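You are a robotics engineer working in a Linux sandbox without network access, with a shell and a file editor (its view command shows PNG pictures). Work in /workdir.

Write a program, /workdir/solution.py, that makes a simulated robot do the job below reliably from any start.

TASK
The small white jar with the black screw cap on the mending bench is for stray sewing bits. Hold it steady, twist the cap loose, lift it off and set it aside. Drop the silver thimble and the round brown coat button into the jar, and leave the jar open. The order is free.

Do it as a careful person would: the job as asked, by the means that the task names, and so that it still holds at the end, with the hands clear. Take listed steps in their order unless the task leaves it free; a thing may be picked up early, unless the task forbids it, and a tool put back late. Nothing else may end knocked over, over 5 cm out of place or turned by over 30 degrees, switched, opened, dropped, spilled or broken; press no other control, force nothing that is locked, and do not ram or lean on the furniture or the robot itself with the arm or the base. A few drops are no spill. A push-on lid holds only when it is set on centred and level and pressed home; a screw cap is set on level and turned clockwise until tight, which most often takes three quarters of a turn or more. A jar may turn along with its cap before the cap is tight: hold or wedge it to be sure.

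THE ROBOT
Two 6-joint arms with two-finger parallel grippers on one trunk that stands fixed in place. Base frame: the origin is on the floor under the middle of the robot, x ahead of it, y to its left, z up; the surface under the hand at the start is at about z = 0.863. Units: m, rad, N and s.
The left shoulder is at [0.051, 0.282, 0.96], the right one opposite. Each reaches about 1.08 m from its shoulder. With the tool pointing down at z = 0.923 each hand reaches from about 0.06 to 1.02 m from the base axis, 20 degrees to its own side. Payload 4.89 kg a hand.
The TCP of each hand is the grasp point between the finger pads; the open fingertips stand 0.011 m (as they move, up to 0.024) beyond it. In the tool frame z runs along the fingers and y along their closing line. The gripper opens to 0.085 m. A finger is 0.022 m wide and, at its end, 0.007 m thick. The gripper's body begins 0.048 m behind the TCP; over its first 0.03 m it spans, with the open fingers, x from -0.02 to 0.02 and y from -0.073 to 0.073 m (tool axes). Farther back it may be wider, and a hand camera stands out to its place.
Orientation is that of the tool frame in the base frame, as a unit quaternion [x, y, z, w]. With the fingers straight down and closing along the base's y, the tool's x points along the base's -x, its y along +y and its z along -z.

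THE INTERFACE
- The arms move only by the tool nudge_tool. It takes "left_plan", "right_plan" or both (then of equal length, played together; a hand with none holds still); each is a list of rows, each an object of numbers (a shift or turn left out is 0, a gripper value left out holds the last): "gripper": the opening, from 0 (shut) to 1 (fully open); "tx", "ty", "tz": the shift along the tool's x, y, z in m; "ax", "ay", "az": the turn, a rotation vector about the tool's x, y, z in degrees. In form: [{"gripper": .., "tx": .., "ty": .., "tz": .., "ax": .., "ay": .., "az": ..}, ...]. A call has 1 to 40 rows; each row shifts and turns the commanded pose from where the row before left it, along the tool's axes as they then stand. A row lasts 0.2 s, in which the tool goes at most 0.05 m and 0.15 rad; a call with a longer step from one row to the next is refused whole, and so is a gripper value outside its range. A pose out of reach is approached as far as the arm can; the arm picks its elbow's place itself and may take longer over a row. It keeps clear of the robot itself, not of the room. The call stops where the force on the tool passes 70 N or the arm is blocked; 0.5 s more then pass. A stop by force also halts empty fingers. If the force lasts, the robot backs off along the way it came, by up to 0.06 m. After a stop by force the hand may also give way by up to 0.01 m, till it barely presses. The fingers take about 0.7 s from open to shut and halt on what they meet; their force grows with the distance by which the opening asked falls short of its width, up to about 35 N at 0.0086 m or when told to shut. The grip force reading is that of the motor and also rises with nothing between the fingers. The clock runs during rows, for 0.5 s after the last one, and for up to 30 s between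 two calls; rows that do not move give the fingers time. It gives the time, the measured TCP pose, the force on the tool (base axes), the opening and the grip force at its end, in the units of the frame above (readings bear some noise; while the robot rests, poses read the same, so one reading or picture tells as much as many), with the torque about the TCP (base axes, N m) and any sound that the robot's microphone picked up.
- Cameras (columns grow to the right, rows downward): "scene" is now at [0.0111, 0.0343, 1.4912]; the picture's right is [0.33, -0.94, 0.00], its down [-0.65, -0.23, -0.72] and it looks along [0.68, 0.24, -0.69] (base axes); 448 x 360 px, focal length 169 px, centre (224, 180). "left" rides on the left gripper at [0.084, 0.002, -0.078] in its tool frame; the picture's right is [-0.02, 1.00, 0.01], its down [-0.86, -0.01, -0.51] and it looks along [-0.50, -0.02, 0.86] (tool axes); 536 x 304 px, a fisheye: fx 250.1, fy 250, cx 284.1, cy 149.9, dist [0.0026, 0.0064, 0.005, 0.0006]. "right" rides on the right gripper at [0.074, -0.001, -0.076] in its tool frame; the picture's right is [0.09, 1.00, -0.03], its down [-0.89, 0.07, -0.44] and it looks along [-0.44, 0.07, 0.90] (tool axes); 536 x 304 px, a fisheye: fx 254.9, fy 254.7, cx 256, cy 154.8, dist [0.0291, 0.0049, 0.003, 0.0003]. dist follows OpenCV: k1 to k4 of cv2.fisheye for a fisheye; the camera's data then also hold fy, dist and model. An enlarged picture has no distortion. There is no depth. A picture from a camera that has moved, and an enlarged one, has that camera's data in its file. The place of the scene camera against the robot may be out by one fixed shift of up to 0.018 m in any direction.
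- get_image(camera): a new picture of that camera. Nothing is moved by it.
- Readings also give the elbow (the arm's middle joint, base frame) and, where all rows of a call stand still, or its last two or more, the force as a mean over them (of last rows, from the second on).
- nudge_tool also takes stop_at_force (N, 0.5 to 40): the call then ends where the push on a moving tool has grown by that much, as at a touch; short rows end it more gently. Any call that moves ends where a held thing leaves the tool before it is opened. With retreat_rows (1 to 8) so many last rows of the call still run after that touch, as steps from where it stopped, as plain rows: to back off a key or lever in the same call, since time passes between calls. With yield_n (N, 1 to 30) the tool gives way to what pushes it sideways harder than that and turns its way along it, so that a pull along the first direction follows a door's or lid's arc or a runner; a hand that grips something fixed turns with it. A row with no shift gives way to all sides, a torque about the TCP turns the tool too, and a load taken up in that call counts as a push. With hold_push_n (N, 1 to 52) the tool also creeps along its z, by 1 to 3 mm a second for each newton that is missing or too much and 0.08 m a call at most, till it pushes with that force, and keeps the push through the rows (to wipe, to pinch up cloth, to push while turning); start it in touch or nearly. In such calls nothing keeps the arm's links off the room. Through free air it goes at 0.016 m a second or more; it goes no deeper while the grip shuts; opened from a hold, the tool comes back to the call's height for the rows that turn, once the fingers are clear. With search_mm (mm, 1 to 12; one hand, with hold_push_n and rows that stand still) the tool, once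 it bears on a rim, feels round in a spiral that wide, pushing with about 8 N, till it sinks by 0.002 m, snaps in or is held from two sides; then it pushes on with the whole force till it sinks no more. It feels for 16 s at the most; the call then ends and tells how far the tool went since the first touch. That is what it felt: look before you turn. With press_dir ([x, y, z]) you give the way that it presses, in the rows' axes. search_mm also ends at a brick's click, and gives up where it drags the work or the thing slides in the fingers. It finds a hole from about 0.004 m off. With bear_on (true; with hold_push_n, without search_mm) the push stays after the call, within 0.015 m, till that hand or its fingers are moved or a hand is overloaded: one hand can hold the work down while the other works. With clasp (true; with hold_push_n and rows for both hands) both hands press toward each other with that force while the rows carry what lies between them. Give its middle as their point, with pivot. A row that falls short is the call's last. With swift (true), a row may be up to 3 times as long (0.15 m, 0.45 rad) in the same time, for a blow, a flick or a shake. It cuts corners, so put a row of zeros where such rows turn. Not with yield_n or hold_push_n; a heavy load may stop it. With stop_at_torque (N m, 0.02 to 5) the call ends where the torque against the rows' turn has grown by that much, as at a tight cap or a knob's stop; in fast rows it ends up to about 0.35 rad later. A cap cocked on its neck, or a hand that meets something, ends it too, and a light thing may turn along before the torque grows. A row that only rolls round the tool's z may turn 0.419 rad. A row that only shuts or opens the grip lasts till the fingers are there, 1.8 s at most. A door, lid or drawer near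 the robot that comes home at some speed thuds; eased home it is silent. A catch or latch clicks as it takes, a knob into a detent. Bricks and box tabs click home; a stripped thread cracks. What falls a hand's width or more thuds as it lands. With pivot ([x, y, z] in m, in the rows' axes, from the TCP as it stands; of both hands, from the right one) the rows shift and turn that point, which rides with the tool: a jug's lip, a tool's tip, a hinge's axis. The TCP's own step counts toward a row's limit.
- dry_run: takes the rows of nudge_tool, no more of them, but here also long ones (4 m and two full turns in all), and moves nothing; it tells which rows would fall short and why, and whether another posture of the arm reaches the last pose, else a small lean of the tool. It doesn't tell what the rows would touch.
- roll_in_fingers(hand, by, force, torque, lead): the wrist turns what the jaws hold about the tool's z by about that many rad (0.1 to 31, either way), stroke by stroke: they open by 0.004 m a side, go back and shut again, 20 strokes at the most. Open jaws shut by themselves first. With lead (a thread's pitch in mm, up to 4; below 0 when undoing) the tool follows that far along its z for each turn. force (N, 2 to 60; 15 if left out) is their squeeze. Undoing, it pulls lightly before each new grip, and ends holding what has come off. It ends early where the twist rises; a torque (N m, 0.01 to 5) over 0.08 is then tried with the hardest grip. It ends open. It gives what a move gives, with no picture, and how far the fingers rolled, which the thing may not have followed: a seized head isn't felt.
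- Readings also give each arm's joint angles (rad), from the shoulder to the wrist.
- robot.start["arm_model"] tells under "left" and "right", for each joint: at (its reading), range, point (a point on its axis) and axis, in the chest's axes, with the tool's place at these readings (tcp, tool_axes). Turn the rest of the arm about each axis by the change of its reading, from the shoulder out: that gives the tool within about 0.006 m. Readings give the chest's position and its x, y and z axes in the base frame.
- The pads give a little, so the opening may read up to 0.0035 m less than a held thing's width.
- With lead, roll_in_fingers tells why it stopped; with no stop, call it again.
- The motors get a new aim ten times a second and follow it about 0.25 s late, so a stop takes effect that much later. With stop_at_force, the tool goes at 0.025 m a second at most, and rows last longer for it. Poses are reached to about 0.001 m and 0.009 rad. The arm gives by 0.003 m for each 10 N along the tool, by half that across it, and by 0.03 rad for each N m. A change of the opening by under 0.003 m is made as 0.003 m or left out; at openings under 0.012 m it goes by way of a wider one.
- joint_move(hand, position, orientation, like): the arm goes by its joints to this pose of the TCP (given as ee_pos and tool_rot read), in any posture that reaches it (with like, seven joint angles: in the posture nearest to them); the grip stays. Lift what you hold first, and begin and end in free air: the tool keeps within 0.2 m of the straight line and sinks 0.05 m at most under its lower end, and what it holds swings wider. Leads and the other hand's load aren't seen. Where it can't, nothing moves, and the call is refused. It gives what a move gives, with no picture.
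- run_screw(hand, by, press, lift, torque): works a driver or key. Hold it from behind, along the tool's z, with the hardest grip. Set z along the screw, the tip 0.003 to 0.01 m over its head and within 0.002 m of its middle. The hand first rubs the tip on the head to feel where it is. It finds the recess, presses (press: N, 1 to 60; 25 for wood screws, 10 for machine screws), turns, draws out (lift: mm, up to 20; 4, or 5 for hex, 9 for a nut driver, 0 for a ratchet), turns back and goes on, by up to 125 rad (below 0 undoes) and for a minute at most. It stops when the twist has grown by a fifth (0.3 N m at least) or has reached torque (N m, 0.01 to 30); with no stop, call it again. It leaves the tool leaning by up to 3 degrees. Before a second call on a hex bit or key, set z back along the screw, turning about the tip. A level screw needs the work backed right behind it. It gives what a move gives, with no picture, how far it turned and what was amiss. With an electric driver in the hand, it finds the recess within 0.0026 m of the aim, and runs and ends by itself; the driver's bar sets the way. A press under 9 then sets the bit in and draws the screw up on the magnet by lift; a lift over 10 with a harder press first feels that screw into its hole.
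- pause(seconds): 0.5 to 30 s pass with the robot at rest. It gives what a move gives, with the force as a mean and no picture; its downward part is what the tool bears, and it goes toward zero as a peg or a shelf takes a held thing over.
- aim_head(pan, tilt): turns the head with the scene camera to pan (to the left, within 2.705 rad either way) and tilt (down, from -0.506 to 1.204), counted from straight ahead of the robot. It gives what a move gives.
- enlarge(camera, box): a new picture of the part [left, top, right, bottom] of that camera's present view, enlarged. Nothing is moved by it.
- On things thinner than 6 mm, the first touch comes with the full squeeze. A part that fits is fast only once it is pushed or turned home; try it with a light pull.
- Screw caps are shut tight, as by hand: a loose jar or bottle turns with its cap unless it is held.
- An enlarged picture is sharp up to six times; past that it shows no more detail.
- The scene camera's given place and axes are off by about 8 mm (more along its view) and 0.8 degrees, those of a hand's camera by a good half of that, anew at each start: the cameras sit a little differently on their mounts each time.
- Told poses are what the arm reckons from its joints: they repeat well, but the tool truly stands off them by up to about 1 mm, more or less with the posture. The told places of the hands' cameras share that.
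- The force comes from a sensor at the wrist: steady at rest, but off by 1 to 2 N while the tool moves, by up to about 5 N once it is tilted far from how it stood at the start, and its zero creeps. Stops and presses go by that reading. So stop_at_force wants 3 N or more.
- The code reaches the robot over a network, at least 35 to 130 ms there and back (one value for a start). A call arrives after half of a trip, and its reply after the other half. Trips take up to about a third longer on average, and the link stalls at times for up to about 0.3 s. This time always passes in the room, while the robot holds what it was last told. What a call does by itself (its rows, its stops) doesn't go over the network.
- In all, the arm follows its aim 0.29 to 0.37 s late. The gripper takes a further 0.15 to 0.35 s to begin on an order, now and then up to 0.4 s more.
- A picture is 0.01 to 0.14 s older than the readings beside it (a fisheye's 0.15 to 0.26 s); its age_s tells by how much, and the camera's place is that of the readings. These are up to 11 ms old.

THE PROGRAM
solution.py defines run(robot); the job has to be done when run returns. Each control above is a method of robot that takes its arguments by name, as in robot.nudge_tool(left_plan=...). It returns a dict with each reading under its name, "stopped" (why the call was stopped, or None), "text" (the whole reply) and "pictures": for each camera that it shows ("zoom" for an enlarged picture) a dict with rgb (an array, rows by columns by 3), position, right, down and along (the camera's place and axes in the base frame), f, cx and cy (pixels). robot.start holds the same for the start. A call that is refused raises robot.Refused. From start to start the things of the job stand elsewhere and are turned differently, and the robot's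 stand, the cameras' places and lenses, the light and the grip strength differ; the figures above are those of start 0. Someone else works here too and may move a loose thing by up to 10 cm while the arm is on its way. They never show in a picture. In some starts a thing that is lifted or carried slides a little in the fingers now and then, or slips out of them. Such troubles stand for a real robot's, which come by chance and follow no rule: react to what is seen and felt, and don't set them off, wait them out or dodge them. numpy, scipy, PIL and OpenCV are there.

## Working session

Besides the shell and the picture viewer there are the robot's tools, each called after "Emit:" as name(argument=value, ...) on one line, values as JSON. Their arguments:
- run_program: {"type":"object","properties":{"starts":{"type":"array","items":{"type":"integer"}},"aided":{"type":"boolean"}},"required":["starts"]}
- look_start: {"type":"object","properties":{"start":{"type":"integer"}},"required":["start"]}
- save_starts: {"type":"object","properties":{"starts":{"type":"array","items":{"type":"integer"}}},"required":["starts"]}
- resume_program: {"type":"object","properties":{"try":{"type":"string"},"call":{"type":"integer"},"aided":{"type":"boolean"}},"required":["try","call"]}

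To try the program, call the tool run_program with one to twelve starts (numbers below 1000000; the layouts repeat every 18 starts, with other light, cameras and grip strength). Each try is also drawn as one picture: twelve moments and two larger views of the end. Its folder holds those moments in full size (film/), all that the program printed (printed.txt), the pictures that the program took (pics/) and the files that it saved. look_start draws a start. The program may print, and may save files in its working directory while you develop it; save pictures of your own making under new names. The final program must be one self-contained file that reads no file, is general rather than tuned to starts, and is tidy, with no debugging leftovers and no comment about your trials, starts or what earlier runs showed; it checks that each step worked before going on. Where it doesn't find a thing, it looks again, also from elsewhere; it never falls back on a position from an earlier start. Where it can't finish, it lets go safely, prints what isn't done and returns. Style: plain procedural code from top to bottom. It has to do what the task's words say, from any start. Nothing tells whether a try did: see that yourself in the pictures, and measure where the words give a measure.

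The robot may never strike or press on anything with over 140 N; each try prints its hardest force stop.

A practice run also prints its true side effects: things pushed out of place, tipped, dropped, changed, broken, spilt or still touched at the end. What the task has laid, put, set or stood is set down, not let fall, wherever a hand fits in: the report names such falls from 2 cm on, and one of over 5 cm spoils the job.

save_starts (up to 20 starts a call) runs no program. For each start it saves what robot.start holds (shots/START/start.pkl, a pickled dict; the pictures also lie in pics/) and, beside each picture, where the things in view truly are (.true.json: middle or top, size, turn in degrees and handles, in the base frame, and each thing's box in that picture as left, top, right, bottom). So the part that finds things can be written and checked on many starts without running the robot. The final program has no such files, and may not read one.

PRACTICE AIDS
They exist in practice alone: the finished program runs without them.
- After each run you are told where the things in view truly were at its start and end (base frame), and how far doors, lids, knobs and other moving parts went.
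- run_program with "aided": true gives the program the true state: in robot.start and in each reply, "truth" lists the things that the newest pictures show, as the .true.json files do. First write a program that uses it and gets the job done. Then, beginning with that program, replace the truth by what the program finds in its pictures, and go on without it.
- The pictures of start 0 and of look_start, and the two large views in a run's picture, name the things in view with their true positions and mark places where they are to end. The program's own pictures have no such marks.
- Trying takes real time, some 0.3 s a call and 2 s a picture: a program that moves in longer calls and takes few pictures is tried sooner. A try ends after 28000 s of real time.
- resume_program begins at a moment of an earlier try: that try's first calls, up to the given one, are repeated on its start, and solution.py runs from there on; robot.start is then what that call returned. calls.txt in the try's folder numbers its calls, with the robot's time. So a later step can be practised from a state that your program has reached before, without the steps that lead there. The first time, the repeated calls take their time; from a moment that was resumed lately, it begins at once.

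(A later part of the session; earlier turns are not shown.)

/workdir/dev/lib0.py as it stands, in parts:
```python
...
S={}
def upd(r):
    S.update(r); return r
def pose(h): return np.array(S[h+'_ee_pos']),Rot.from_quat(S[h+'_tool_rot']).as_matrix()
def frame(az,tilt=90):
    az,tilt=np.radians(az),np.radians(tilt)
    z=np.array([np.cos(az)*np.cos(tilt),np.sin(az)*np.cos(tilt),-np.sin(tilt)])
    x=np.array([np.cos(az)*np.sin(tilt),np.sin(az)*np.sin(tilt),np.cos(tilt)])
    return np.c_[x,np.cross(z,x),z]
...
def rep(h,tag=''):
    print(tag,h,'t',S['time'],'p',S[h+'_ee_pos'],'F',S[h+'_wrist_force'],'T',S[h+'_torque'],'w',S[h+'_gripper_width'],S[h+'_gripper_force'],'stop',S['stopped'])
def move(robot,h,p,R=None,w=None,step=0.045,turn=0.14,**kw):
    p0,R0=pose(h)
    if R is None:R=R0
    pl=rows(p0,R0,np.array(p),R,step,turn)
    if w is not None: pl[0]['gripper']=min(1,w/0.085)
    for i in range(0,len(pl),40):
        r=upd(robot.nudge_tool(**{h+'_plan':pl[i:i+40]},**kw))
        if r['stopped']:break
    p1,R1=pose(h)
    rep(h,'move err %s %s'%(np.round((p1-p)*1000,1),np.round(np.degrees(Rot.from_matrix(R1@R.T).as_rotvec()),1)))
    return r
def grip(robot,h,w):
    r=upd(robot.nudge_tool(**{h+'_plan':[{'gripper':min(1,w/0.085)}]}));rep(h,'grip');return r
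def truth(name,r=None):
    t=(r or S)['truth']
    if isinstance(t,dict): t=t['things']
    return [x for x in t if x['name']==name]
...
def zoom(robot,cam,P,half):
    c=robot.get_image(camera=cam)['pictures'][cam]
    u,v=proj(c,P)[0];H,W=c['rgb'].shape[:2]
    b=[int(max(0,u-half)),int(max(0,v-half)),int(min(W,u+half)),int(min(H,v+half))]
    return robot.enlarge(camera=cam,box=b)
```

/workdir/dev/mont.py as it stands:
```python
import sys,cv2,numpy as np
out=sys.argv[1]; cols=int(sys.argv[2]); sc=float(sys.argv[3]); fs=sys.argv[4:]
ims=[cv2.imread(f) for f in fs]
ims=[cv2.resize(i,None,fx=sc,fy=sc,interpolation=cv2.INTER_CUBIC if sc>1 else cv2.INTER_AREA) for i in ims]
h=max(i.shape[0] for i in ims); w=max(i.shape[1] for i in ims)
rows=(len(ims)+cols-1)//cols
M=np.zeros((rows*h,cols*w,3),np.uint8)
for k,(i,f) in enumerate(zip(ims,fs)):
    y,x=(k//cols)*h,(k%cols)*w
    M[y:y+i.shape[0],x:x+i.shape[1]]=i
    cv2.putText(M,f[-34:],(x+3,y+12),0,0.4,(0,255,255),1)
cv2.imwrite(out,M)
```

```bash
cd /workdir && cat $(ls -d runs/* | tail -1)/printed.txt | sed -E "s/move err \[[^]]*\] \[[^]]*\]/mv/; s/odds //g; s/stop None//; s/'//g" | cut -c1-260
```

```text
mv left t 3.8 p [0.3895, 0.1092, 1.1175] F [-0.6, -0.2, 0.5] T [0.03, -0.06, 0.0] w 0.0852 0.1 
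mv left t 6.5 p [0.3901, 0.1093, 1.019] F [0.7, -3.3, -1.6] T [-0.09, 0.03, -0.21] w 0.0852 0.1 
[-0.127, -0.005, 0.0, 2.18, 1.204, 0.466, 0.548]
mv left t 7.8 p [0.3809, 0.0808, 0.9153] F [0.6, -3.5, -1.7] T [-0.08, 0.03, -0.19] w 0.0852 0.1 
mv left t 11.3 p [0.3647, 0.0164, 0.8981] F [0.7, -3.5, -1.8] T [-0.09, 0.05, -0.21] w 0.0852 0.0 
grip left t 13.5 p [0.3646, 0.0163, 0.8983] F [0.8, -3.2, -1.7] T [-0.1, 0.04, -0.21] w 0.0708 25.7 
mv right t 15.8 p [0.3638, 0.0161, 1.0683] F [-0.1, 0.5, -0.4] T [-0.05, -0.01, 0.02] w 0.0852 0.1 
mv right t 17.1 p [0.3646, 0.016, 0.978] F [0.1, 0.0, 0.1] T [0.0, -0.01, 0.02] w 0.0852 0.1 
mv right t 18.9 p [0.3642, 0.0158, 0.9491] F [0.1, 0.1, 0.0] T [-0.01, 0.02, 0.03] w 0.0852 0.0 
grip right t 21.2 p [0.3642, 0.0156, 0.9492] F [0.2, -0.2, 0.2] T [-0.01, -0.02, 0.02] w 0.0608 25.4 
    [(jar, [0.364, 0.015, 0.905], -174.0, 0), (jar cap, [0.364, 0.015, 0.937], -174.0, 0)] []
mv right t 22.1 p [0.3642, 0.0167, 0.9494] F [0.6, 2.0, 2.9] T [0.03, -0.11, -0.56] w 0.0608 26.1 
    [(jar, [0.364, 0.016, 0.905], -173.0, 0), (jar cap, [0.364, 0.016, 0.937], -170.0, 0)] []
mv right t 23.0 p [0.3639, 0.0162, 0.9495] F [1.9, 3.0, 2.7] T [0.0, -0.05, -0.51] w 0.0608 25.7 
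    [(jar, [0.364, 0.016, 0.905], -173.0, 0), (jar cap, [0.364, 0.016, 0.937], -164.0, 0)] []
mv right t 24.3 p [0.3641, 0.0154, 0.9496] F [2.1, 2.2, 4.9] T [-0.04, -0.25, -0.06] w 0.0608 26.0 
    [(jar, [0.364, 0.015, 0.905], -174.0, 0), (jar cap, [0.364, 0.015, 0.937], -143.0, 0)] []
mv right t 26.9 p [0.3642, 0.0156, 0.9503] F [1.4, -1.4, 9.1] T [0.08, -0.36, -0.08] w 0.0608 25.6 
    [(jar, [0.364, 0.015, 0.905], -174.0, 0), (jar cap, [0.364, 0.015, 0.938], -74.0, 0)] []
mv right t 28.1 p [0.3642, 0.0156, 0.9503] F [1.4, -1.0, 6.0] T [0.05, -0.21, -0.05] w 0.0608 25.6 
    [(jar, [0.364, 0.015, 0.905], -174.0, 0), (jar cap, [0.364, 0.015, 0.938], -74.0, 0)] []
 left t 28.1 p [0.3642, 0.0166, 0.8983] F [0.3, -1.3, -1.9] T [-0.06, 0.05, -0.21] w 0.0708 25.8 
mv right t 29.0 p [0.3642, 0.0158, 0.9503] F [2.7, -2.5, 6.5] T [-0.02, -0.11, -0.01] w 0.0608 26.3 
grip right t 30.9 p [0.3643, 0.0155, 0.9503] F [0.0, -0.1, 0.2] T [0.02, 0.01, -0.02] w 0.0752 0.1 
    [(jar, [0.364, 0.015, 0.905], -174.0, 0), (jar cap, [0.364, 0.015, 0.938], -74.0, 0)] []
mv right t 34.2 p [0.3635, 0.017, 0.9459] F [-0.6, 0.3, -0.1] T [-0.05, -0.07, 0.0] w 0.0752 0.1 
grip right t 36.4 p [0.3636, 0.0158, 0.9464] F [2.2, -2.0, 2.4] T [0.06, -0.03, 0.03] w 0.0604 25.8 
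    [(jar, [0.364, 0.015, 0.905], -174.0, 0), (jar cap, [0.364, 0.015, 0.938], -74.0, 0)] []
mv right t 38.5 p [0.3641, 0.0162, 0.9475] F [2.4, -2.0, -1.6] T [-0.23, -0.1, -0.07] w 0.0604 26.1 
    [(jar, [0.364, 0.016, 0.905], -174.0, 0), (jar cap, [0.364, 0.016, 0.939], -24.0, 0)] []
mv right t 40.6 p [0.3645, 0.0159, 0.9484] F [1.8, -2.4, -3.7] T [-0.16, -0.28, -0.06] w 0.0604 25.4 
    [(jar, [0.364, 0.016, 0.905], -174.0, 0), (jar cap, [0.364, 0.016, 0.94], 26.0, 0)] []
mv right t 42.1 p [0.364, 0.0161, 0.9495] F [4.5, -3.5, -8.7] T [-0.13, -0.38, -0.06] w 0.0604 25.7 
    [(jar, [0.364, 0.016, 0.906], -174.0, 0), (jar cap, [0.364, 0.016, 0.941], 26.0, 0)] []
 left t 42.1 p [0.3641, 0.0172, 0.9002] F [-4.0, -0.4, 6.5] T [-0.08, 0.14, -0.2] w 0.0708 25.5 
mv right t 43.0 p [0.364, 0.0161, 0.9496] F [4.7, -3.6, -8.4] T [-0.1, -0.31, -0.05] w 0.0604 25.4 
grip right t 45.7 p [0.3644, 0.0155, 0.9477] F [0.0, -0.1, 0.0] T [0.0, 0.0, 0.01] w 0.0752 0.0 
    [(jar, [0.364, 0.015, 0.905], -174.0, 0), (jar cap, [0.364, 0.015, 0.939], 26.0, 0)] []
mv right t 49.0 p [0.3632, 0.0171, 0.9543] F [-0.7, -0.4, -0.3] T [0.05, -0.12, -0.02] w 0.0752 0.0 
grip right t 51.1 p [0.3636, 0.0162, 0.9549] F [3.2, -3.2, 1.7] T [-0.14, 0.09, 0.03] w 0.0604 25.6 
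    [(jar, [0.364, 0.016, 0.905], -174.0, 0), (jar cap, [0.364, 0.016, 0.939], 26.0, 0)] []
mv right t 53.2 p [0.3643, 0.0163, 0.9553] F [0.2, -4.2, 15.6] T [0.27, 0.3, -0.08] w 0.0604 25.6 
    [(jar, [0.364, 0.016, 0.905], -174.0, 0), (jar cap, [0.364, 0.016, 0.94], 76.0, 0)] []
mv right t 55.4 p [0.3646, 0.0171, 0.9553] F [-3.3, -5.6, 31.0] T [-0.22, 0.14, -0.12] w 0.0604 25.9 
    [(jar, [0.364, 0.016, 0.904], -174.0, 0), (jar cap, [0.364, 0.017, 0.94], 126.0, 0)] []
mv right t 56.9 p [0.3643, 0.0167, 0.953] F [-1.1, -2.8, 33.0] T [-0.01, -0.03, 0.04] w 0.0604 25.8 
    [(jar, [0.364, 0.016, 0.904], -174.0, 0), (jar cap, [0.364, 0.016, 0.94], 126.0, 0)] []
 left t 56.9 p [0.3646, 0.0174, 0.8982] F [-1.3, 1.4, -1.5] T [-0.28, -0.14, -0.25] w 0.0708 25.7 
mv right t 58.2 p [0.3645, 0.0166, 0.9499] F [-0.3, 0.3, 32.5] T [-0.05, 0.01, 0.06] w 0.0604 26.0 
grip right t 60.3 p [0.3643, 0.0161, 0.9496] F [-0.5, -0.1, 0.4] T [0.01, -0.07, 0.0] w 0.0752 0.1 
    [(jar, [0.364, 0.015, 0.905], -174.0, 0), (jar cap, [0.364, 0.015, 0.94], 126.0, 0)] []
mv right t 63.6 p [0.3624, 0.0145, 0.9354] F [-1.5, -0.5, 1.1] T [0.02, -0.06, 0.07] w 0.0752 0.4 
grip right t 65.6 p [0.3621, 0.0148, 0.9366] F [-1.3, -0.1, 3.3] T [0.01, -0.07, -0.01] w 0.0612 25.7 
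    [(jar, [0.364, 0.015, 0.905], -174.0, 0), (jar cap, [0.364, 0.015, 0.94], 126.0, 0)] []
mv right t 67.7 p [0.3638, 0.0154, 0.9472] F [-0.3, -2.8, -0.7] T [0.05, -0.01, -0.02] w 0.0604 23.7 
    [(jar, [0.364, 0.016, 0.905], -174.0, 0), (jar cap, [0.364, 0.017, 0.949], 173.0, 0)] []
mv right t 69.8 p [0.3639, 0.0162, 0.9502] F [-0.6, 0.3, -0.3] T [-0.05, -0.1, 0.0] w 0.0604 23.0 
    [(jar, [0.364, 0.015, 0.905], -174.0, 0), (jar cap, [0.363, 0.018, 0.952], -137.0, 1)] []
mv right t 70.9 p [0.3642, 0.0164, 0.9516] F [-0.4, 0.1, -0.1] T [0.0, -0.06, -0.01] w 0.0604 23.0 
    [(jar, [0.364, 0.015, 0.905], -174.0, 0), (jar cap, [0.363, 0.018, 0.953], -137.0, 1)] []
 left t 70.9 p [0.3646, 0.0165, 0.8982] F [0.5, -3.7, -2.3] T [-0.17, 0.05, -0.18] w 0.0708 25.4 
mv right t 73.0 p [0.3642, 0.0164, 0.9639] F [-0.7, 0.0, -0.2] T [0.02, -0.09, -0.01] w 0.0604 22.6 
    [(jar, [0.364, 0.015, 0.905], -174.0, 0), (jar cap, [0.363, 0.018, 0.965], -137.0, 1)] []
 left t 73.0 p [0.3646, 0.0165, 0.8982] F [0.4, -3.7, -2.3] T [-0.18, 0.04, -0.18] w 0.0708 25.5 
mv right t 75.1 p [0.3643, 0.0154, 0.9797] F [-0.5, -0.3, -0.1] T [0.06, -0.06, -0.02] w 0.0604 22.9 
mv right t 76.7 p [0.3624, -0.1137, 0.9783] F [-0.8, 0.3, 0.6] T [-0.04, -0.11, -0.01] w 0.0604 23.1 
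mv right t 77.9 p [0.3647, -0.1142, 0.903] F [-0.5, -0.6, 0.3] T [0.09, -0.06, 0.01] w 0.0604 23.0 
mv right t 80.5 p [0.3638, -0.1133, 0.8877] F [0.2, 0.4, 0.8] T [-0.02, -0.04, 0.03] w 0.0604 23.2 stop stopped in row 10 (right hand): the force on the tool changed by as much as was asked; the commanded pose now lies on the rows line, as far along as the too
    [(jar, [0.364, 0.015, 0.905], -174.0, 0), (jar cap, [0.364, -0.112, 0.889], 173.0, 1)] ["stopped in row 10 (right hand): the force on the tool changed by as much as was asked; the commanded pose now lies on the rows line, as far along as the tool got"]
grip right t 81.8 p [0.3638, -0.1133, 0.8877] F [-0.1, 0.2, 0.4] T [-0.01, -0.04, 0.03] w 0.0752 0.0 
    [(jar, [0.364, 0.015, 0.905], -174.0, 0), (jar cap, [0.37, -0.113, 0.875], 174.0, 0)] []
mv right t 83.1 p [0.363, -0.1153, 1.0184] F [-0.7, -0.1, -0.2] T [0.05, -0.09, 0.01] w 0.0752 0.1 
grip left t 84.2 p [0.3645, 0.0164, 0.8982] F [0.5, -3.7, -2.3] T [-0.16, 0.05, -0.18] w 0.0852 0.1 
mv left t 85.3 p [0.3815, 0.0803, 0.9163] F [0.3, -3.9, -2.1] T [-0.12, 0.04, -0.18] w 0.0852 0.0 
mv left t 86.7 p [0.3902, 0.1103, 1.0182] F [0.4, -3.3, -2.4] T [-0.18, 0.06, -0.17] w 0.0852 0.0 
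mv left t 89.4 p [0.4297, 0.2483, 1.1177] F [0.1, -0.4, -0.2] T [0.06, 0.01, 0.0] w 0.0852 0.1 
mv right t 90.8 p [0.3646, 0.0165, 1.0072] F [-0.7, 0.0, 0.3] T [0.03, -0.1, 0.0] w 0.0752 0.0 
    [(jar, [0.364, 0.015, 0.904], -174.0, 0), (jar cap, [0.37, -0.113, 0.875], 174.0, 0)] []
mv right t 92.7 p [0.3643, -0.184, 1.0674] F [-0.4, 0.6, 0.7] T [-0.07, -0.04, 0.01] w 0.0752 0.1 
mv left t 95.4 p [0.3635, 0.1857, 0.9028] F [-0.1, -0.2, -0.1] T [0.02, -0.01, 0.03] w 0.0852 0.1 
grip left t 96.3 p [0.364, 0.186, 0.9026] F [-0.2, -0.4, 0.0] T [0.04, -0.02, 0.01] w 0.0852 0.1 
mv left t 99.8 p [0.364, 0.1861, 0.8791] F [0.0, 0.1, 0.5] T [-0.03, -0.03, 0.01] w 0.0852 0.1 stop stopped in row 15 (left hand): the force on the tool changed by as much as was asked; the commanded pose now lies on the rows line, as far along as the tool got
TOUCH 0.085 0.011099999999999999 stopped in row 15 (left hand): the force on the tool changed by as much as was asked; the commanded pose now lies on the rows line, as far along as the tool got
mv left t 100.7 p [0.3634, 0.186, 0.9026] F [-0.2, -0.3, -0.5] T [0.04, -0.02, 0.0] w 0.0852 0.2 
grip left t 102.2 p [0.3634, 0.186, 0.9027] F [-0.3, -0.3, -0.3] T [0.03, -0.04, 0.0] w 0.0612 0.1 
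mv left t 104.9 p [0.3638, 0.186, 0.8868] F [0.3, -0.6, 1.0] T [0.07, 0.01, 0.02] w 0.0612 0.5 stop stopped in row 11 (left hand): the force on the tool changed by as much as was asked; the commanded pose now lies on the rows line, as far along as the tool got
TOUCH 0.061 0.01880000000000004 stopped in row 11 (left hand): the force on the tool changed by as much as was asked; the commanded pose now lies on the rows line, as far along as the tool got
mv left t 105.8 p [0.3635, 0.186, 0.9032] F [-0.3, -0.4, -0.6] T [0.03, -0.04, 0.01] w 0.0612 0.0 
grip left t 107.3 p [0.3636, 0.186, 0.9033] F [-0.5, -0.7, -0.4] T [0.08, -0.07, 0.0] w 0.0404 0.0 
mv left t 109.6 p [0.3638, 0.1859, 0.8904] F [-0.6, -0.2, 0.9] T [0.04, -0.1, 0.01] w 0.0404 0.2 stop stopped in row 9 (left hand): the force on the tool changed by as much as was asked; the commanded pose now lies on the rows line, as far along as the tool go
TOUCH 0.04 0.022399999999999975 stopped in row 9 (left hand): the force on the tool changed by as much as was asked; the commanded pose now lies on the rows line, as far along as the tool got
mv left t 110.5 p [0.3643, 0.1861, 0.9028] F [-0.8, -0.2, -0.9] T [0.02, -0.1, -0.01] w 0.0404 0.1 
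grip left t 111.8 p [0.3642, 0.1861, 0.9026] F [-0.6, -0.1, -0.6] T [0.0, -0.09, -0.01] w 0.0304 0.1 
mv left t 114.0 p [0.3646, 0.1857, 0.8917] F [0.0, -0.2, 0.3] T [0.02, -0.01, 0.0] w 0.0304 0.0 stop stopped in row 8 (left hand): the force on the tool changed by as much as was asked; the commanded pose now lies on the rows line, as far along as the tool got
TOUCH 0.03 0.023700000000000054 stopped in row 8 (left hand): the force on the tool changed by as much as was asked; the commanded pose now lies on the rows line, as far along as the tool got
mv left t 114.9 p [0.3628, 0.1859, 0.9027] F [-0.4, -0.2, -0.4] T [0.02, -0.04, 0.0] w 0.0304 0.2 
grip left t 116.2 p [0.3629, 0.1859, 0.9027] F [-0.5, -0.3, -0.3] T [0.04, -0.07, 0.0] w 0.0224 0.0 
mv left t 118.3 p [0.3643, 0.1858, 0.8922] F [-0.3, -0.2, 0.5] T [0.01, -0.05, 0.02] w 0.0224 0.1 stop stopped in row 8 (left hand): the force on the tool changed by as much as was asked; the commanded pose now lies on the rows line, as far along as the tool g
TOUCH 0.022 0.0242 stopped in row 8 (left hand): the force on the tool changed by as much as was asked; the commanded pose now lies on the rows line, as far along as the tool got
mv left t 119.2 p [0.3634, 0.1868, 0.9028] F [-0.4, -0.3, 0.2] T [0.03, -0.05, 0.0] w 0.0224 0.1 
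grip left t 120.5 p [0.3639, 0.1868, 0.9029] F [-0.4, -0.5, -0.2] T [0.06, -0.06, 0.0] w 0.0 18.4 
mv left t 122.7 p [0.3639, 0.1865, 0.8919] F [-0.4, -0.1, 0.7] T [0.0, -0.07, 0.02] w 0.0 18.5 stop stopped in row 8 (left hand): the force on the tool changed by as much as was asked; the commanded pose now lies on the rows line, as far along as the tool got
TOUCH 0.0 0.023900000000000032 stopped in row 8 (left hand): the force on the tool changed by as much as was asked; the commanded pose now lies on the rows line, as far along as the tool got
mv left t 123.7 p [0.3637, 0.1858, 0.9029] F [-0.2, -0.6, -0.6] T [0.08, -0.02, -0.01] w 0.0 18.6 
```

```bash
cd /workdir && ls runs/005_start9/pics/*.png | tail -9 | tr '\n' ' '; python3 dev/mont.py dev/m1.png 3 1.0 $(ls runs/005_start9/pics/*.png | grep -v scene | tail -6)
```

```text
runs/005_start9/pics/013_right.png runs/005_start9/pics/052_right.png runs/005_start9/pics/054_scene.png runs/005_start9/pics/055_zoom.png runs/005_start9/pics/056_left.png runs/005_start9/pics/068_right.png runs/005_start9/pics/069_zoom.png runs/005_start9/pics/070_scene.png runs/005_start9/pics/071_zoom.png 
```

View /workdir/dev/m1.png

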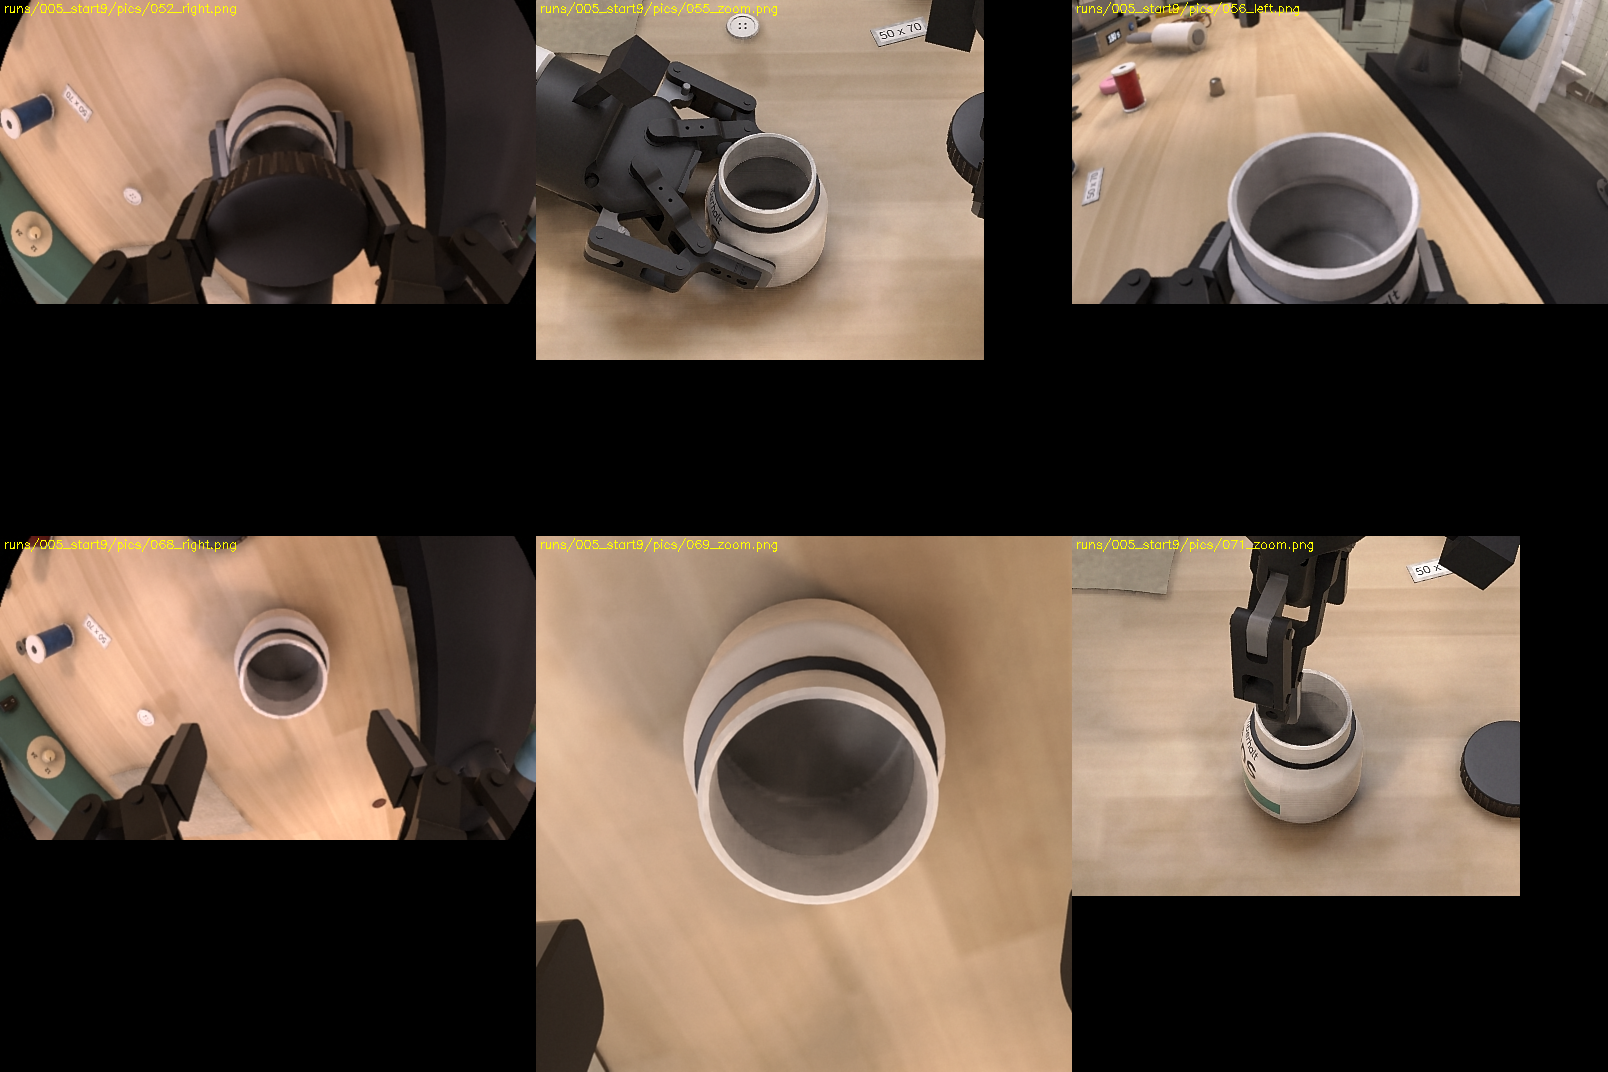

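```bash
cd /workdir && python3 - <<'E'
s=open('dev/lib0.py').read()
s=s.replace("""    p0,R0=pose(h)
    if R is None:R=R0""","""    p0,R0=CMD.get(h) or pose(h)
    if R is None:R=R0""").replace("S={}","S={};CMD={}").replace("""    p1,R1=pose(h)
    rep(""","""    p1,R1=pose(h)
    CMD[h]=(np.array(p),R)
    if r['stopped']:
        u=(p-p0)/np.linalg.norm(p-p0);CMD[h]=(p0+u*((p1-p0)@u),R)
    rep(""").replace("'stop',S['stopped'])","(S['stopped'] or '')[:70])")
open('dev/lib0.py','w').write(s)
E
cat > dev/e3.py <<'E'
def st(robot,h):
    upd(robot.get_image(camera=h))
    print('   ',[(t['name'],t['centre'],t['tilt']) for n in('odds jar','thimble','coat button') for t in truth(n)])
def extra(): print([l for l in S['text'].split('\n') if not l.startswith(('left','right','chest','head','time'))])
def run(robot):
    upd(robot.start)
    z0=0.868;J=np.array([0.364,0.0152,z0])
    for h,Q,w,hz in (('left',np.array([0.3,0.296,z0]),0.034,0.0008),('right',np.array([0.447,-0.209,z0]),0.034,0.008)):
        R=frame(-180)
        move(robot,h,Q+[0,0,0.08],R,w=w)
        zoom(robot,h,Q,50)
        move(robot,h,Q+[0,0,0.03],R,w=w)
        move(robot,h,Q+[0,0,0.015],R,step=0.001,stop_at_force=4)
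        move(robot,h,CMD[h][0]+[0,0,hz],R)
        grip(robot,h,0);st(robot,h)
        move(robot,h,Q+[0,0,0.12],R);st(robot,h)
        move(robot,h,J+[0,0,0.12],R)
        move(robot,h,J+[0,0,0.04],R,step=0.002,stop_at_force=3);st(robot,h)
        zoom(robot,'scene',J+[0,0.0,0.06],35)
        move(robot,h,CMD[h][0]+[0,0,0.008],R)
        grip(robot,h,S[h+'_gripper_width']+0.005);extra();st(robot,h)
        move(robot,h,J+[0,0,0.13],R)
        move(robot,h,J+[0.07,0,0.13],R,w=0.085)
        zoom(robot,h,J+[0,0.0,0.06],60)
        move(robot,h,Q+[0,0,0.2],R)
E
cat dev/lib0.py dev/e3.py > solution.py; sed -n 56,61p runs/005_start9/calls.txt
```

```text
56 90.9 s get_image
57 91.0 s enlarge
58 92.7 s nudge_tool
59 95.4 s nudge_tool
60 96.3 s nudge_tool
61 99.8 s nudge_tool
```

Emit:
resume_program(try="005_start9", call=58, aided=true)

```text
start 9: the program ran to its end; ended at 144 s after 46 calls; force stops 0; side effects: button jar was pushed out of place; button jar is still touched; picture: runs/006_start9/film.png
truly, at the start (base frame, m): odds jar middle [0.364, 0.016, 0.904], turned -174.0 degrees; thimble middle [0.447, -0.209, 0.877], turned -28.0 degrees; coat button middle [0.3, 0.296, 0.869], turned -26.0 degrees; thread tension dial middle [0.751, 0.173, 1.103], turned to 90.0 degrees (shut 0.0, open 180.0); thread spool middle [0.551, -0.203, 0.893], turned -168.0 degrees; heat press clamp lever middle [0.742, 0.447, 1.081], turned to 100.0 degrees (shut 0.0, open 100.0); cocktail napkin middle [0.594, 0.199, 0.869], its own corners [[0.503, 0.29, 0.869], [0.502, 0.113, 0.869], [0.68, 0.11, 0.869], [0.681, 0.287, 0.869]], 100% lying open; presser foot lever middle [0.8, 0.293, 1.031], slid to 0.0002 (shut 0.0, open 0.015); needle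 bar middle [0.784, 0.252, 0.996], slid to -0.0 (shut 0.0, open 0.014); thread spool middle [0.583, -0.091, 0.893], turned -154.0 degrees; sewing tape measure middle [0.614, -0.279, 0.875], turned -165.0 degrees; bobbin winder middle [0.791, -0.028, 1.145], slid to 0.0 (shut 0.0, open 0.014); shuttle cover middle [0.715, 0.248, 0.908], turned to -0.0 degrees (shut 0.0, open 80.0); empty bobbin middle [0.648, -0.202, 0.874], turned 165.0 degrees; sewing machine handwheel middle [0.825, -0.104, 1.078], turned to 0.0 degrees (shut 0.0, open 360.0); odds jar cap middle [0.364, 0.016, 0.937], turned -174.0 degrees
truly, at the end (base frame, m): odds jar middle [0.448, -0.209, 1.037], turned -174.0 degrees; thimble middle [0.449, -0.21, 1.017], turned -27.0 degrees; coat button middle [0.448, -0.208, 1.006], turned -34.0 degrees; thread spool middle [0.551, -0.203, 0.893], turned -168.0 degrees; odds jar cap middle [0.37, -0.113, 0.875], turned 174.0 degrees; thread spool middle [0.583, -0.091, 0.893], turned -154.0 degrees; size tab middle [0.537, -0.074, 0.869], turned -69.0 degrees; sewing tape measure middle [0.614, -0.279, 0.875], turned -165.0 degrees; empty bobbin middle [0.669, -0.116, 0.874], turned 139.0 degrees; lint roller middle [0.612, -0.447, 0.894], turned 152.0 degrees; coat button middle [0.536, 0.037, 0.869], turned -177.0 degrees; sewing machine power switch middle [0.732, -0.066, 0.906], turned to -10.0 degrees (shut -10.0, open 10.0); sewing machine run switch middle [0.756, -0.042, 0.993], turned to -10.0 degrees (shut -10.0, open 10.0); cocktail napkin middle [0.594, 0.199, 0.869], its own corners [[0.503, 0.29, 0.869], [0.502, 0.113, 0.869], [0.68, 0.11, 0.869], [0.681, 0.287, 0.869]], 100% lying open; iron-on patch middle [0.564, 0.497, 0.869], turned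 -167.0 degrees; sewing machine handwheel middle [0.825, -0.104, 1.078], turned to 0.0 degrees (shut 0.0, open 360.0)
truly, parts that move: thread tension dial turns from 0 (shut) to 180 (open) degrees: 90 at the start, 90 to 90 on the way, 90 at the end; heat press clamp lever turns from 0 (shut) to 100 (open) degrees: 100 at the start, 100 to 100 on the way, 100 at the end; presser foot lever slides from 0 (shut) to 15 (open) mm: 0.2 at the start, 0.2 to 0.2 on the way, 0.2 at the end; needle bar slides from 0 (shut) to 14 (open) mm: -0 at the start, -0 to -0 on the way, -0 at the end; bobbin winder slides from 0 (shut) to 14 (open) mm: 0 at the start, 0 to 0 on the way, 0 at the end; shuttle cover turns from 0 (shut) to 80 (open) degrees: -0 at the start, -0 to -0 on the way, -0 at the end; sewing machine handwheel turns from 0 (shut) to 360 (open) degrees: 0 at the start, 0 to 0 on the way, 0 at the end; sewing machine run switch turns from -10 (shut) to 10 (open) degrees: -10 at the start, -10 to -10 on the way, -10 at the end
0. ] right t 119.7 p [0.4466, -0.2092, 0.9481] F [-0.3, -0.1, 0.2] T [0.03, -0.04, 0.02] w 0.034 0.1 
move err [-0.3 -0.2  0. ] [0.1 0.3 0.1] right t 120.9 p [0.4467, -0.2092, 0.898] F [-0.8, -0.1, 0.1] T [0.03, -0.11, 0.03] w 0.034 0.0 
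move err [-0.4  0.1  8.9] [0.1 0.2 0.1] right t 123.5 p [0.4466, -0.2089, 0.8919] F [-0.1, 0.3, 0.5] T [-0.02, -0.05, 0.02] w 0.034 0.0 stopped in row 10 (right hand): the force on the tool changed by as mu
move err [-0.5 -0.1  0.5] [0.1 0.2 0.1] right t 124.4 p [0.4465, -0.2091, 0.9004] F [-0.3, 0.0, 0.2] T [0.01, -0.06, -0.01] w 0.034 0.2 
grip right t 125.9 p [0.4465, -0.2091, 0.9004] F [-0.2, -0.1, 0.2] T [0.03, -0.04, -0.02] w 0.0148 25.5 
    [('odds jar', [0.364, 0.015, 0.904], 0), ('thimble', [0.447, -0.209, 0.877], 0), ('coat button', [0.365, 0.017, 0.873], 0), ('coat button', [0.536, 0.037, 0.869], 0)]
move err [ 0.1  0.1 -0.2] [0.1 0.3 0.1] right t 127.1 p [0.4471, -0.2089, 0.9878] F [-0.6, 0.1, 0.3] T [-0.01, -0.12, 0.01] w 0.0148 26.2 
    [('odds jar', [0.364, 0.015, 0.904], 0), ('thimble', [0.448, -0.209, 0.965], 0), ('coat button', [0.365, 0.017, 0.873], 0), ('coat button', [0.536, 0.037, 0.869], 0)]
move err [-0.2  0.6  0.2] [0.1 0.2 0.1] right t 129.0 p [0.3638, 0.0158, 0.9882] F [-0.9, -0.2, -0.3] T [0.05, -0.15, 0.01] w 0.0148 26.0 
move err [ 0.3  0.2 19. ] [0.1 0.1 0.1] right t 136.1 p [0.3643, 0.0154, 0.927] F [-0.8, 0.4, 0.5] T [-0.04, -0.1, 0.01] w 0.0148 26.0 stopped in row 33 (right hand): the force on the tool changed by as mu
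    [('odds jar', [0.364, 0.015, 0.905], 0), ('thimble', [0.365, 0.015, 0.904], 0), ('coat button', [0.365, 0.017, 0.874], 0), ('coat button', [0.536, 0.037, 0.869], 0)]
move err [0.1 0.2 0.4] [0.2 0.1 0.1] right t 137.2 p [0.3641, 0.0154, 0.9354] F [0.0, 0.2, 0.0] T [-0.03, -0.02, 0.0] w 0.0148 25.6 
grip right t 138.5 p [0.3641, 0.0154, 0.9354] F [-0.5, 0.5, 0.2] T [-0.08, -0.09, 0.0] w 0.018 0.0 
[]
    [('odds jar', [0.364, 0.015, 0.905], 0), ('thimble', [0.365, 0.014, 0.884], 0), ('coat button', [0.365, 0.016, 0.874], 0), ('coat button', [0.536, 0.037, 0.869], 0)]
move err [-0.1  0.  -0.1] [0.2 0.1 0.1] right t 139.7 p [0.3639, 0.0152, 0.9979] F [-0.9, 0.5, -0.4] T [-0.06, -0.12, -0.01] w 0.018 0.0 
move err [ 0.7 -0.2  0.1] [0.1 0.1 0.1] right t 140.9 p [0.4347, 0.015, 0.9981] F [-0.7, 0.3, 0.0] T [-0.05, -0.12, 0.01] w 0.018 0.1 
move err [ 0.5  0.  -0.2] [ 0.2 -0.1  0.2] right t 143.8 p [0.4475, -0.209, 1.0678] F [-0.4, 0.0, -0.6] T [0.02, -0.07, 0.0] w 0.018 0.0
```

```bash
cd /workdir && R=$(ls -d runs/* | tail -1); head -22 $R/printed.txt | sed -E "s/odds //g; s/stop None//; s/'//g" | cut -c1-260; python3 dev/mont.py dev/m1.png 5 0.7 $(ls $R/pics/*.png | grep -v scene | tail -18)
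```

```text
move err [ 0.  -0.1 -0.4] [-0.   0.2 -0. ] left t 95.4 p [0.3, 0.2959, 0.9476] F [-0.2, -0.2, 0.0] T [0.03, -0.02, 0.03] w 0.0336 0.0 
move err [-0.7 -0.1  0.3] [ 0.1  0.2 -0. ] left t 96.6 p [0.2993, 0.2959, 0.8983] F [0.2, -0.8, 0.1] T [0.09, 0.03, 0.0] w 0.0336 0.0 
move err [-0.9 -0.3  8.2] [ 0.1  0.2 -0. ] left t 99.1 p [0.2991, 0.2957, 0.8912] F [-0.2, -0.1, 0.5] T [0.01, -0.01, 0.01] w 0.0336 0.0 stopped in row 10 (left hand): the force on the tool changed by as muc
move err [ 0.  -0.3  0.2] [ 0.1  0.2 -0. ] left t 100.0 p [0.3, 0.2957, 0.8922] F [-0.1, -0.1, 0.2] T [0.01, 0.0, 0.02] w 0.0336 0.2 
grip left t 101.5 p [0.2999, 0.2957, 0.8922] F [0.0, -0.3, 0.3] T [0.01, 0.01, 0.02] w 0.0236 25.7 
    [(jar, [0.364, 0.015, 0.904], 0), (thimble, [0.447, -0.209, 0.877], 0), (coat button, [0.3, 0.296, 0.87], 0), (coat button, [0.536, 0.037, 0.869], 0)]
move err [-0.2 -0.2  0.1] [ 0.1  0.2 -0. ] left t 102.8 p [0.2998, 0.2958, 0.9881] F [0.1, -0.4, -0.3] T [0.05, 0.01, 0.0] w 0.0236 26.1 
    [(jar, [0.364, 0.015, 0.904], 0), (thimble, [0.447, -0.209, 0.877], 0), (coat button, [0.3, 0.296, 0.965], 0), (coat button, [0.536, 0.037, 0.869], 0)]
move err [-0.7 -0.1 -0.8] [ 0.1  0.2 -0. ] left t 105.0 p [0.3633, 0.0151, 0.9872] F [-0.1, 0.1, 0.2] T [-0.02, 0.0, -0.01] w 0.0236 25.6 
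move err [ 0.3 -0.1 51. ] [ 0.1  0.2 -0. ] left t 109.0 p [0.3643, 0.0151, 0.959] F [-0.4, -0.4, 0.5] T [0.04, -0.05, 0.01] w 0.0236 26.0 stopped in row 17 (left hand): the force on the tool changed by as muc
    [(jar, [0.364, 0.015, 0.905], 0), (thimble, [0.447, -0.209, 0.877], 0), (coat button, [0.364, 0.015, 0.936], 0), (coat button, [0.536, 0.037, 0.869], 0)]
move err [ 0.3  0.  -0.2] [-0.   0.2 -0. ] left t 110.0 p [0.3643, 0.0152, 0.9668] F [-0.4, -0.4, -0.2] T [0.04, -0.04, -0.01] w 0.0236 25.6 
grip left t 111.8 p [0.3643, 0.0152, 0.9669] F [-0.3, -0.6, -0.2] T [0.08, -0.04, -0.01] w 0.0284 0.1 
[]
    [(jar, [0.364, 0.015, 0.904], 0), (thimble, [0.447, -0.209, 0.877], 0), (coat button, [0.365, 0.017, 0.873], 0), (coat button, [0.536, 0.037, 0.869], 0)]
move err [ 0.   0.2 -0.1] [-0.   0.1 -0. ] left t 112.8 p [0.364, 0.0154, 0.9979] F [-0.3, -0.5, -0.1] T [0.06, -0.03, 0.0] w 0.0284 0.0 
move err [ 0.4  0.2 -0.4] [ 0.1 -0.1 -0. ] left t 114.5 p [0.4344, 0.0154, 0.9976] F [-0.2, 0.0, 0.2] T [-0.02, -0.01, -0.01] w 0.0852 0.1 
move err [-1.  -0.4  0.1] [-0.1 -0.2 -0. ] left t 117.0 p [0.299, 0.2956, 1.0681] F [-0.5, -0.5, -0.2] T [0.08, -0.05, -0.02] w 0.0852 0.1 
move err [-0.4 -0.2  0.1] [ 0.1  0.2 -0. ] right t 119.7 p [0.4466, -0.2092, 0.9481] F [-0.3, -0.1, 0.2] T [0.03, -0.04, 0.02] w 0.034 0.1 
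move err [-0.3 -0.2  0. ] [0.1 0.3 0.1] right t 120.9 p [0.4467, -0.2092, 0.898] F [-0.8, -0.1, 0.1] T [0.03, -0.11, 0.03] w 0.034 0.0 
move err [-0.4  0.1  8.9] [0.1 0.2 0.1] right t 123.5 p [0.4466, -0.2089, 0.8919] F [-0.1, 0.3, 0.5] T [-0.02, -0.05, 0.02] w 0.034 0.0 stopped in row 10 (right hand): the force on the tool changed by as mu
move err [-0.5 -0.1  0.5] [0.1 0.2 0.1] right t 124.4 p [0.4465, -0.2091, 0.9004] F [-0.3, 0.0, 0.2] T [0.01, -0.06, -0.01] w 0.034 0.2 
```

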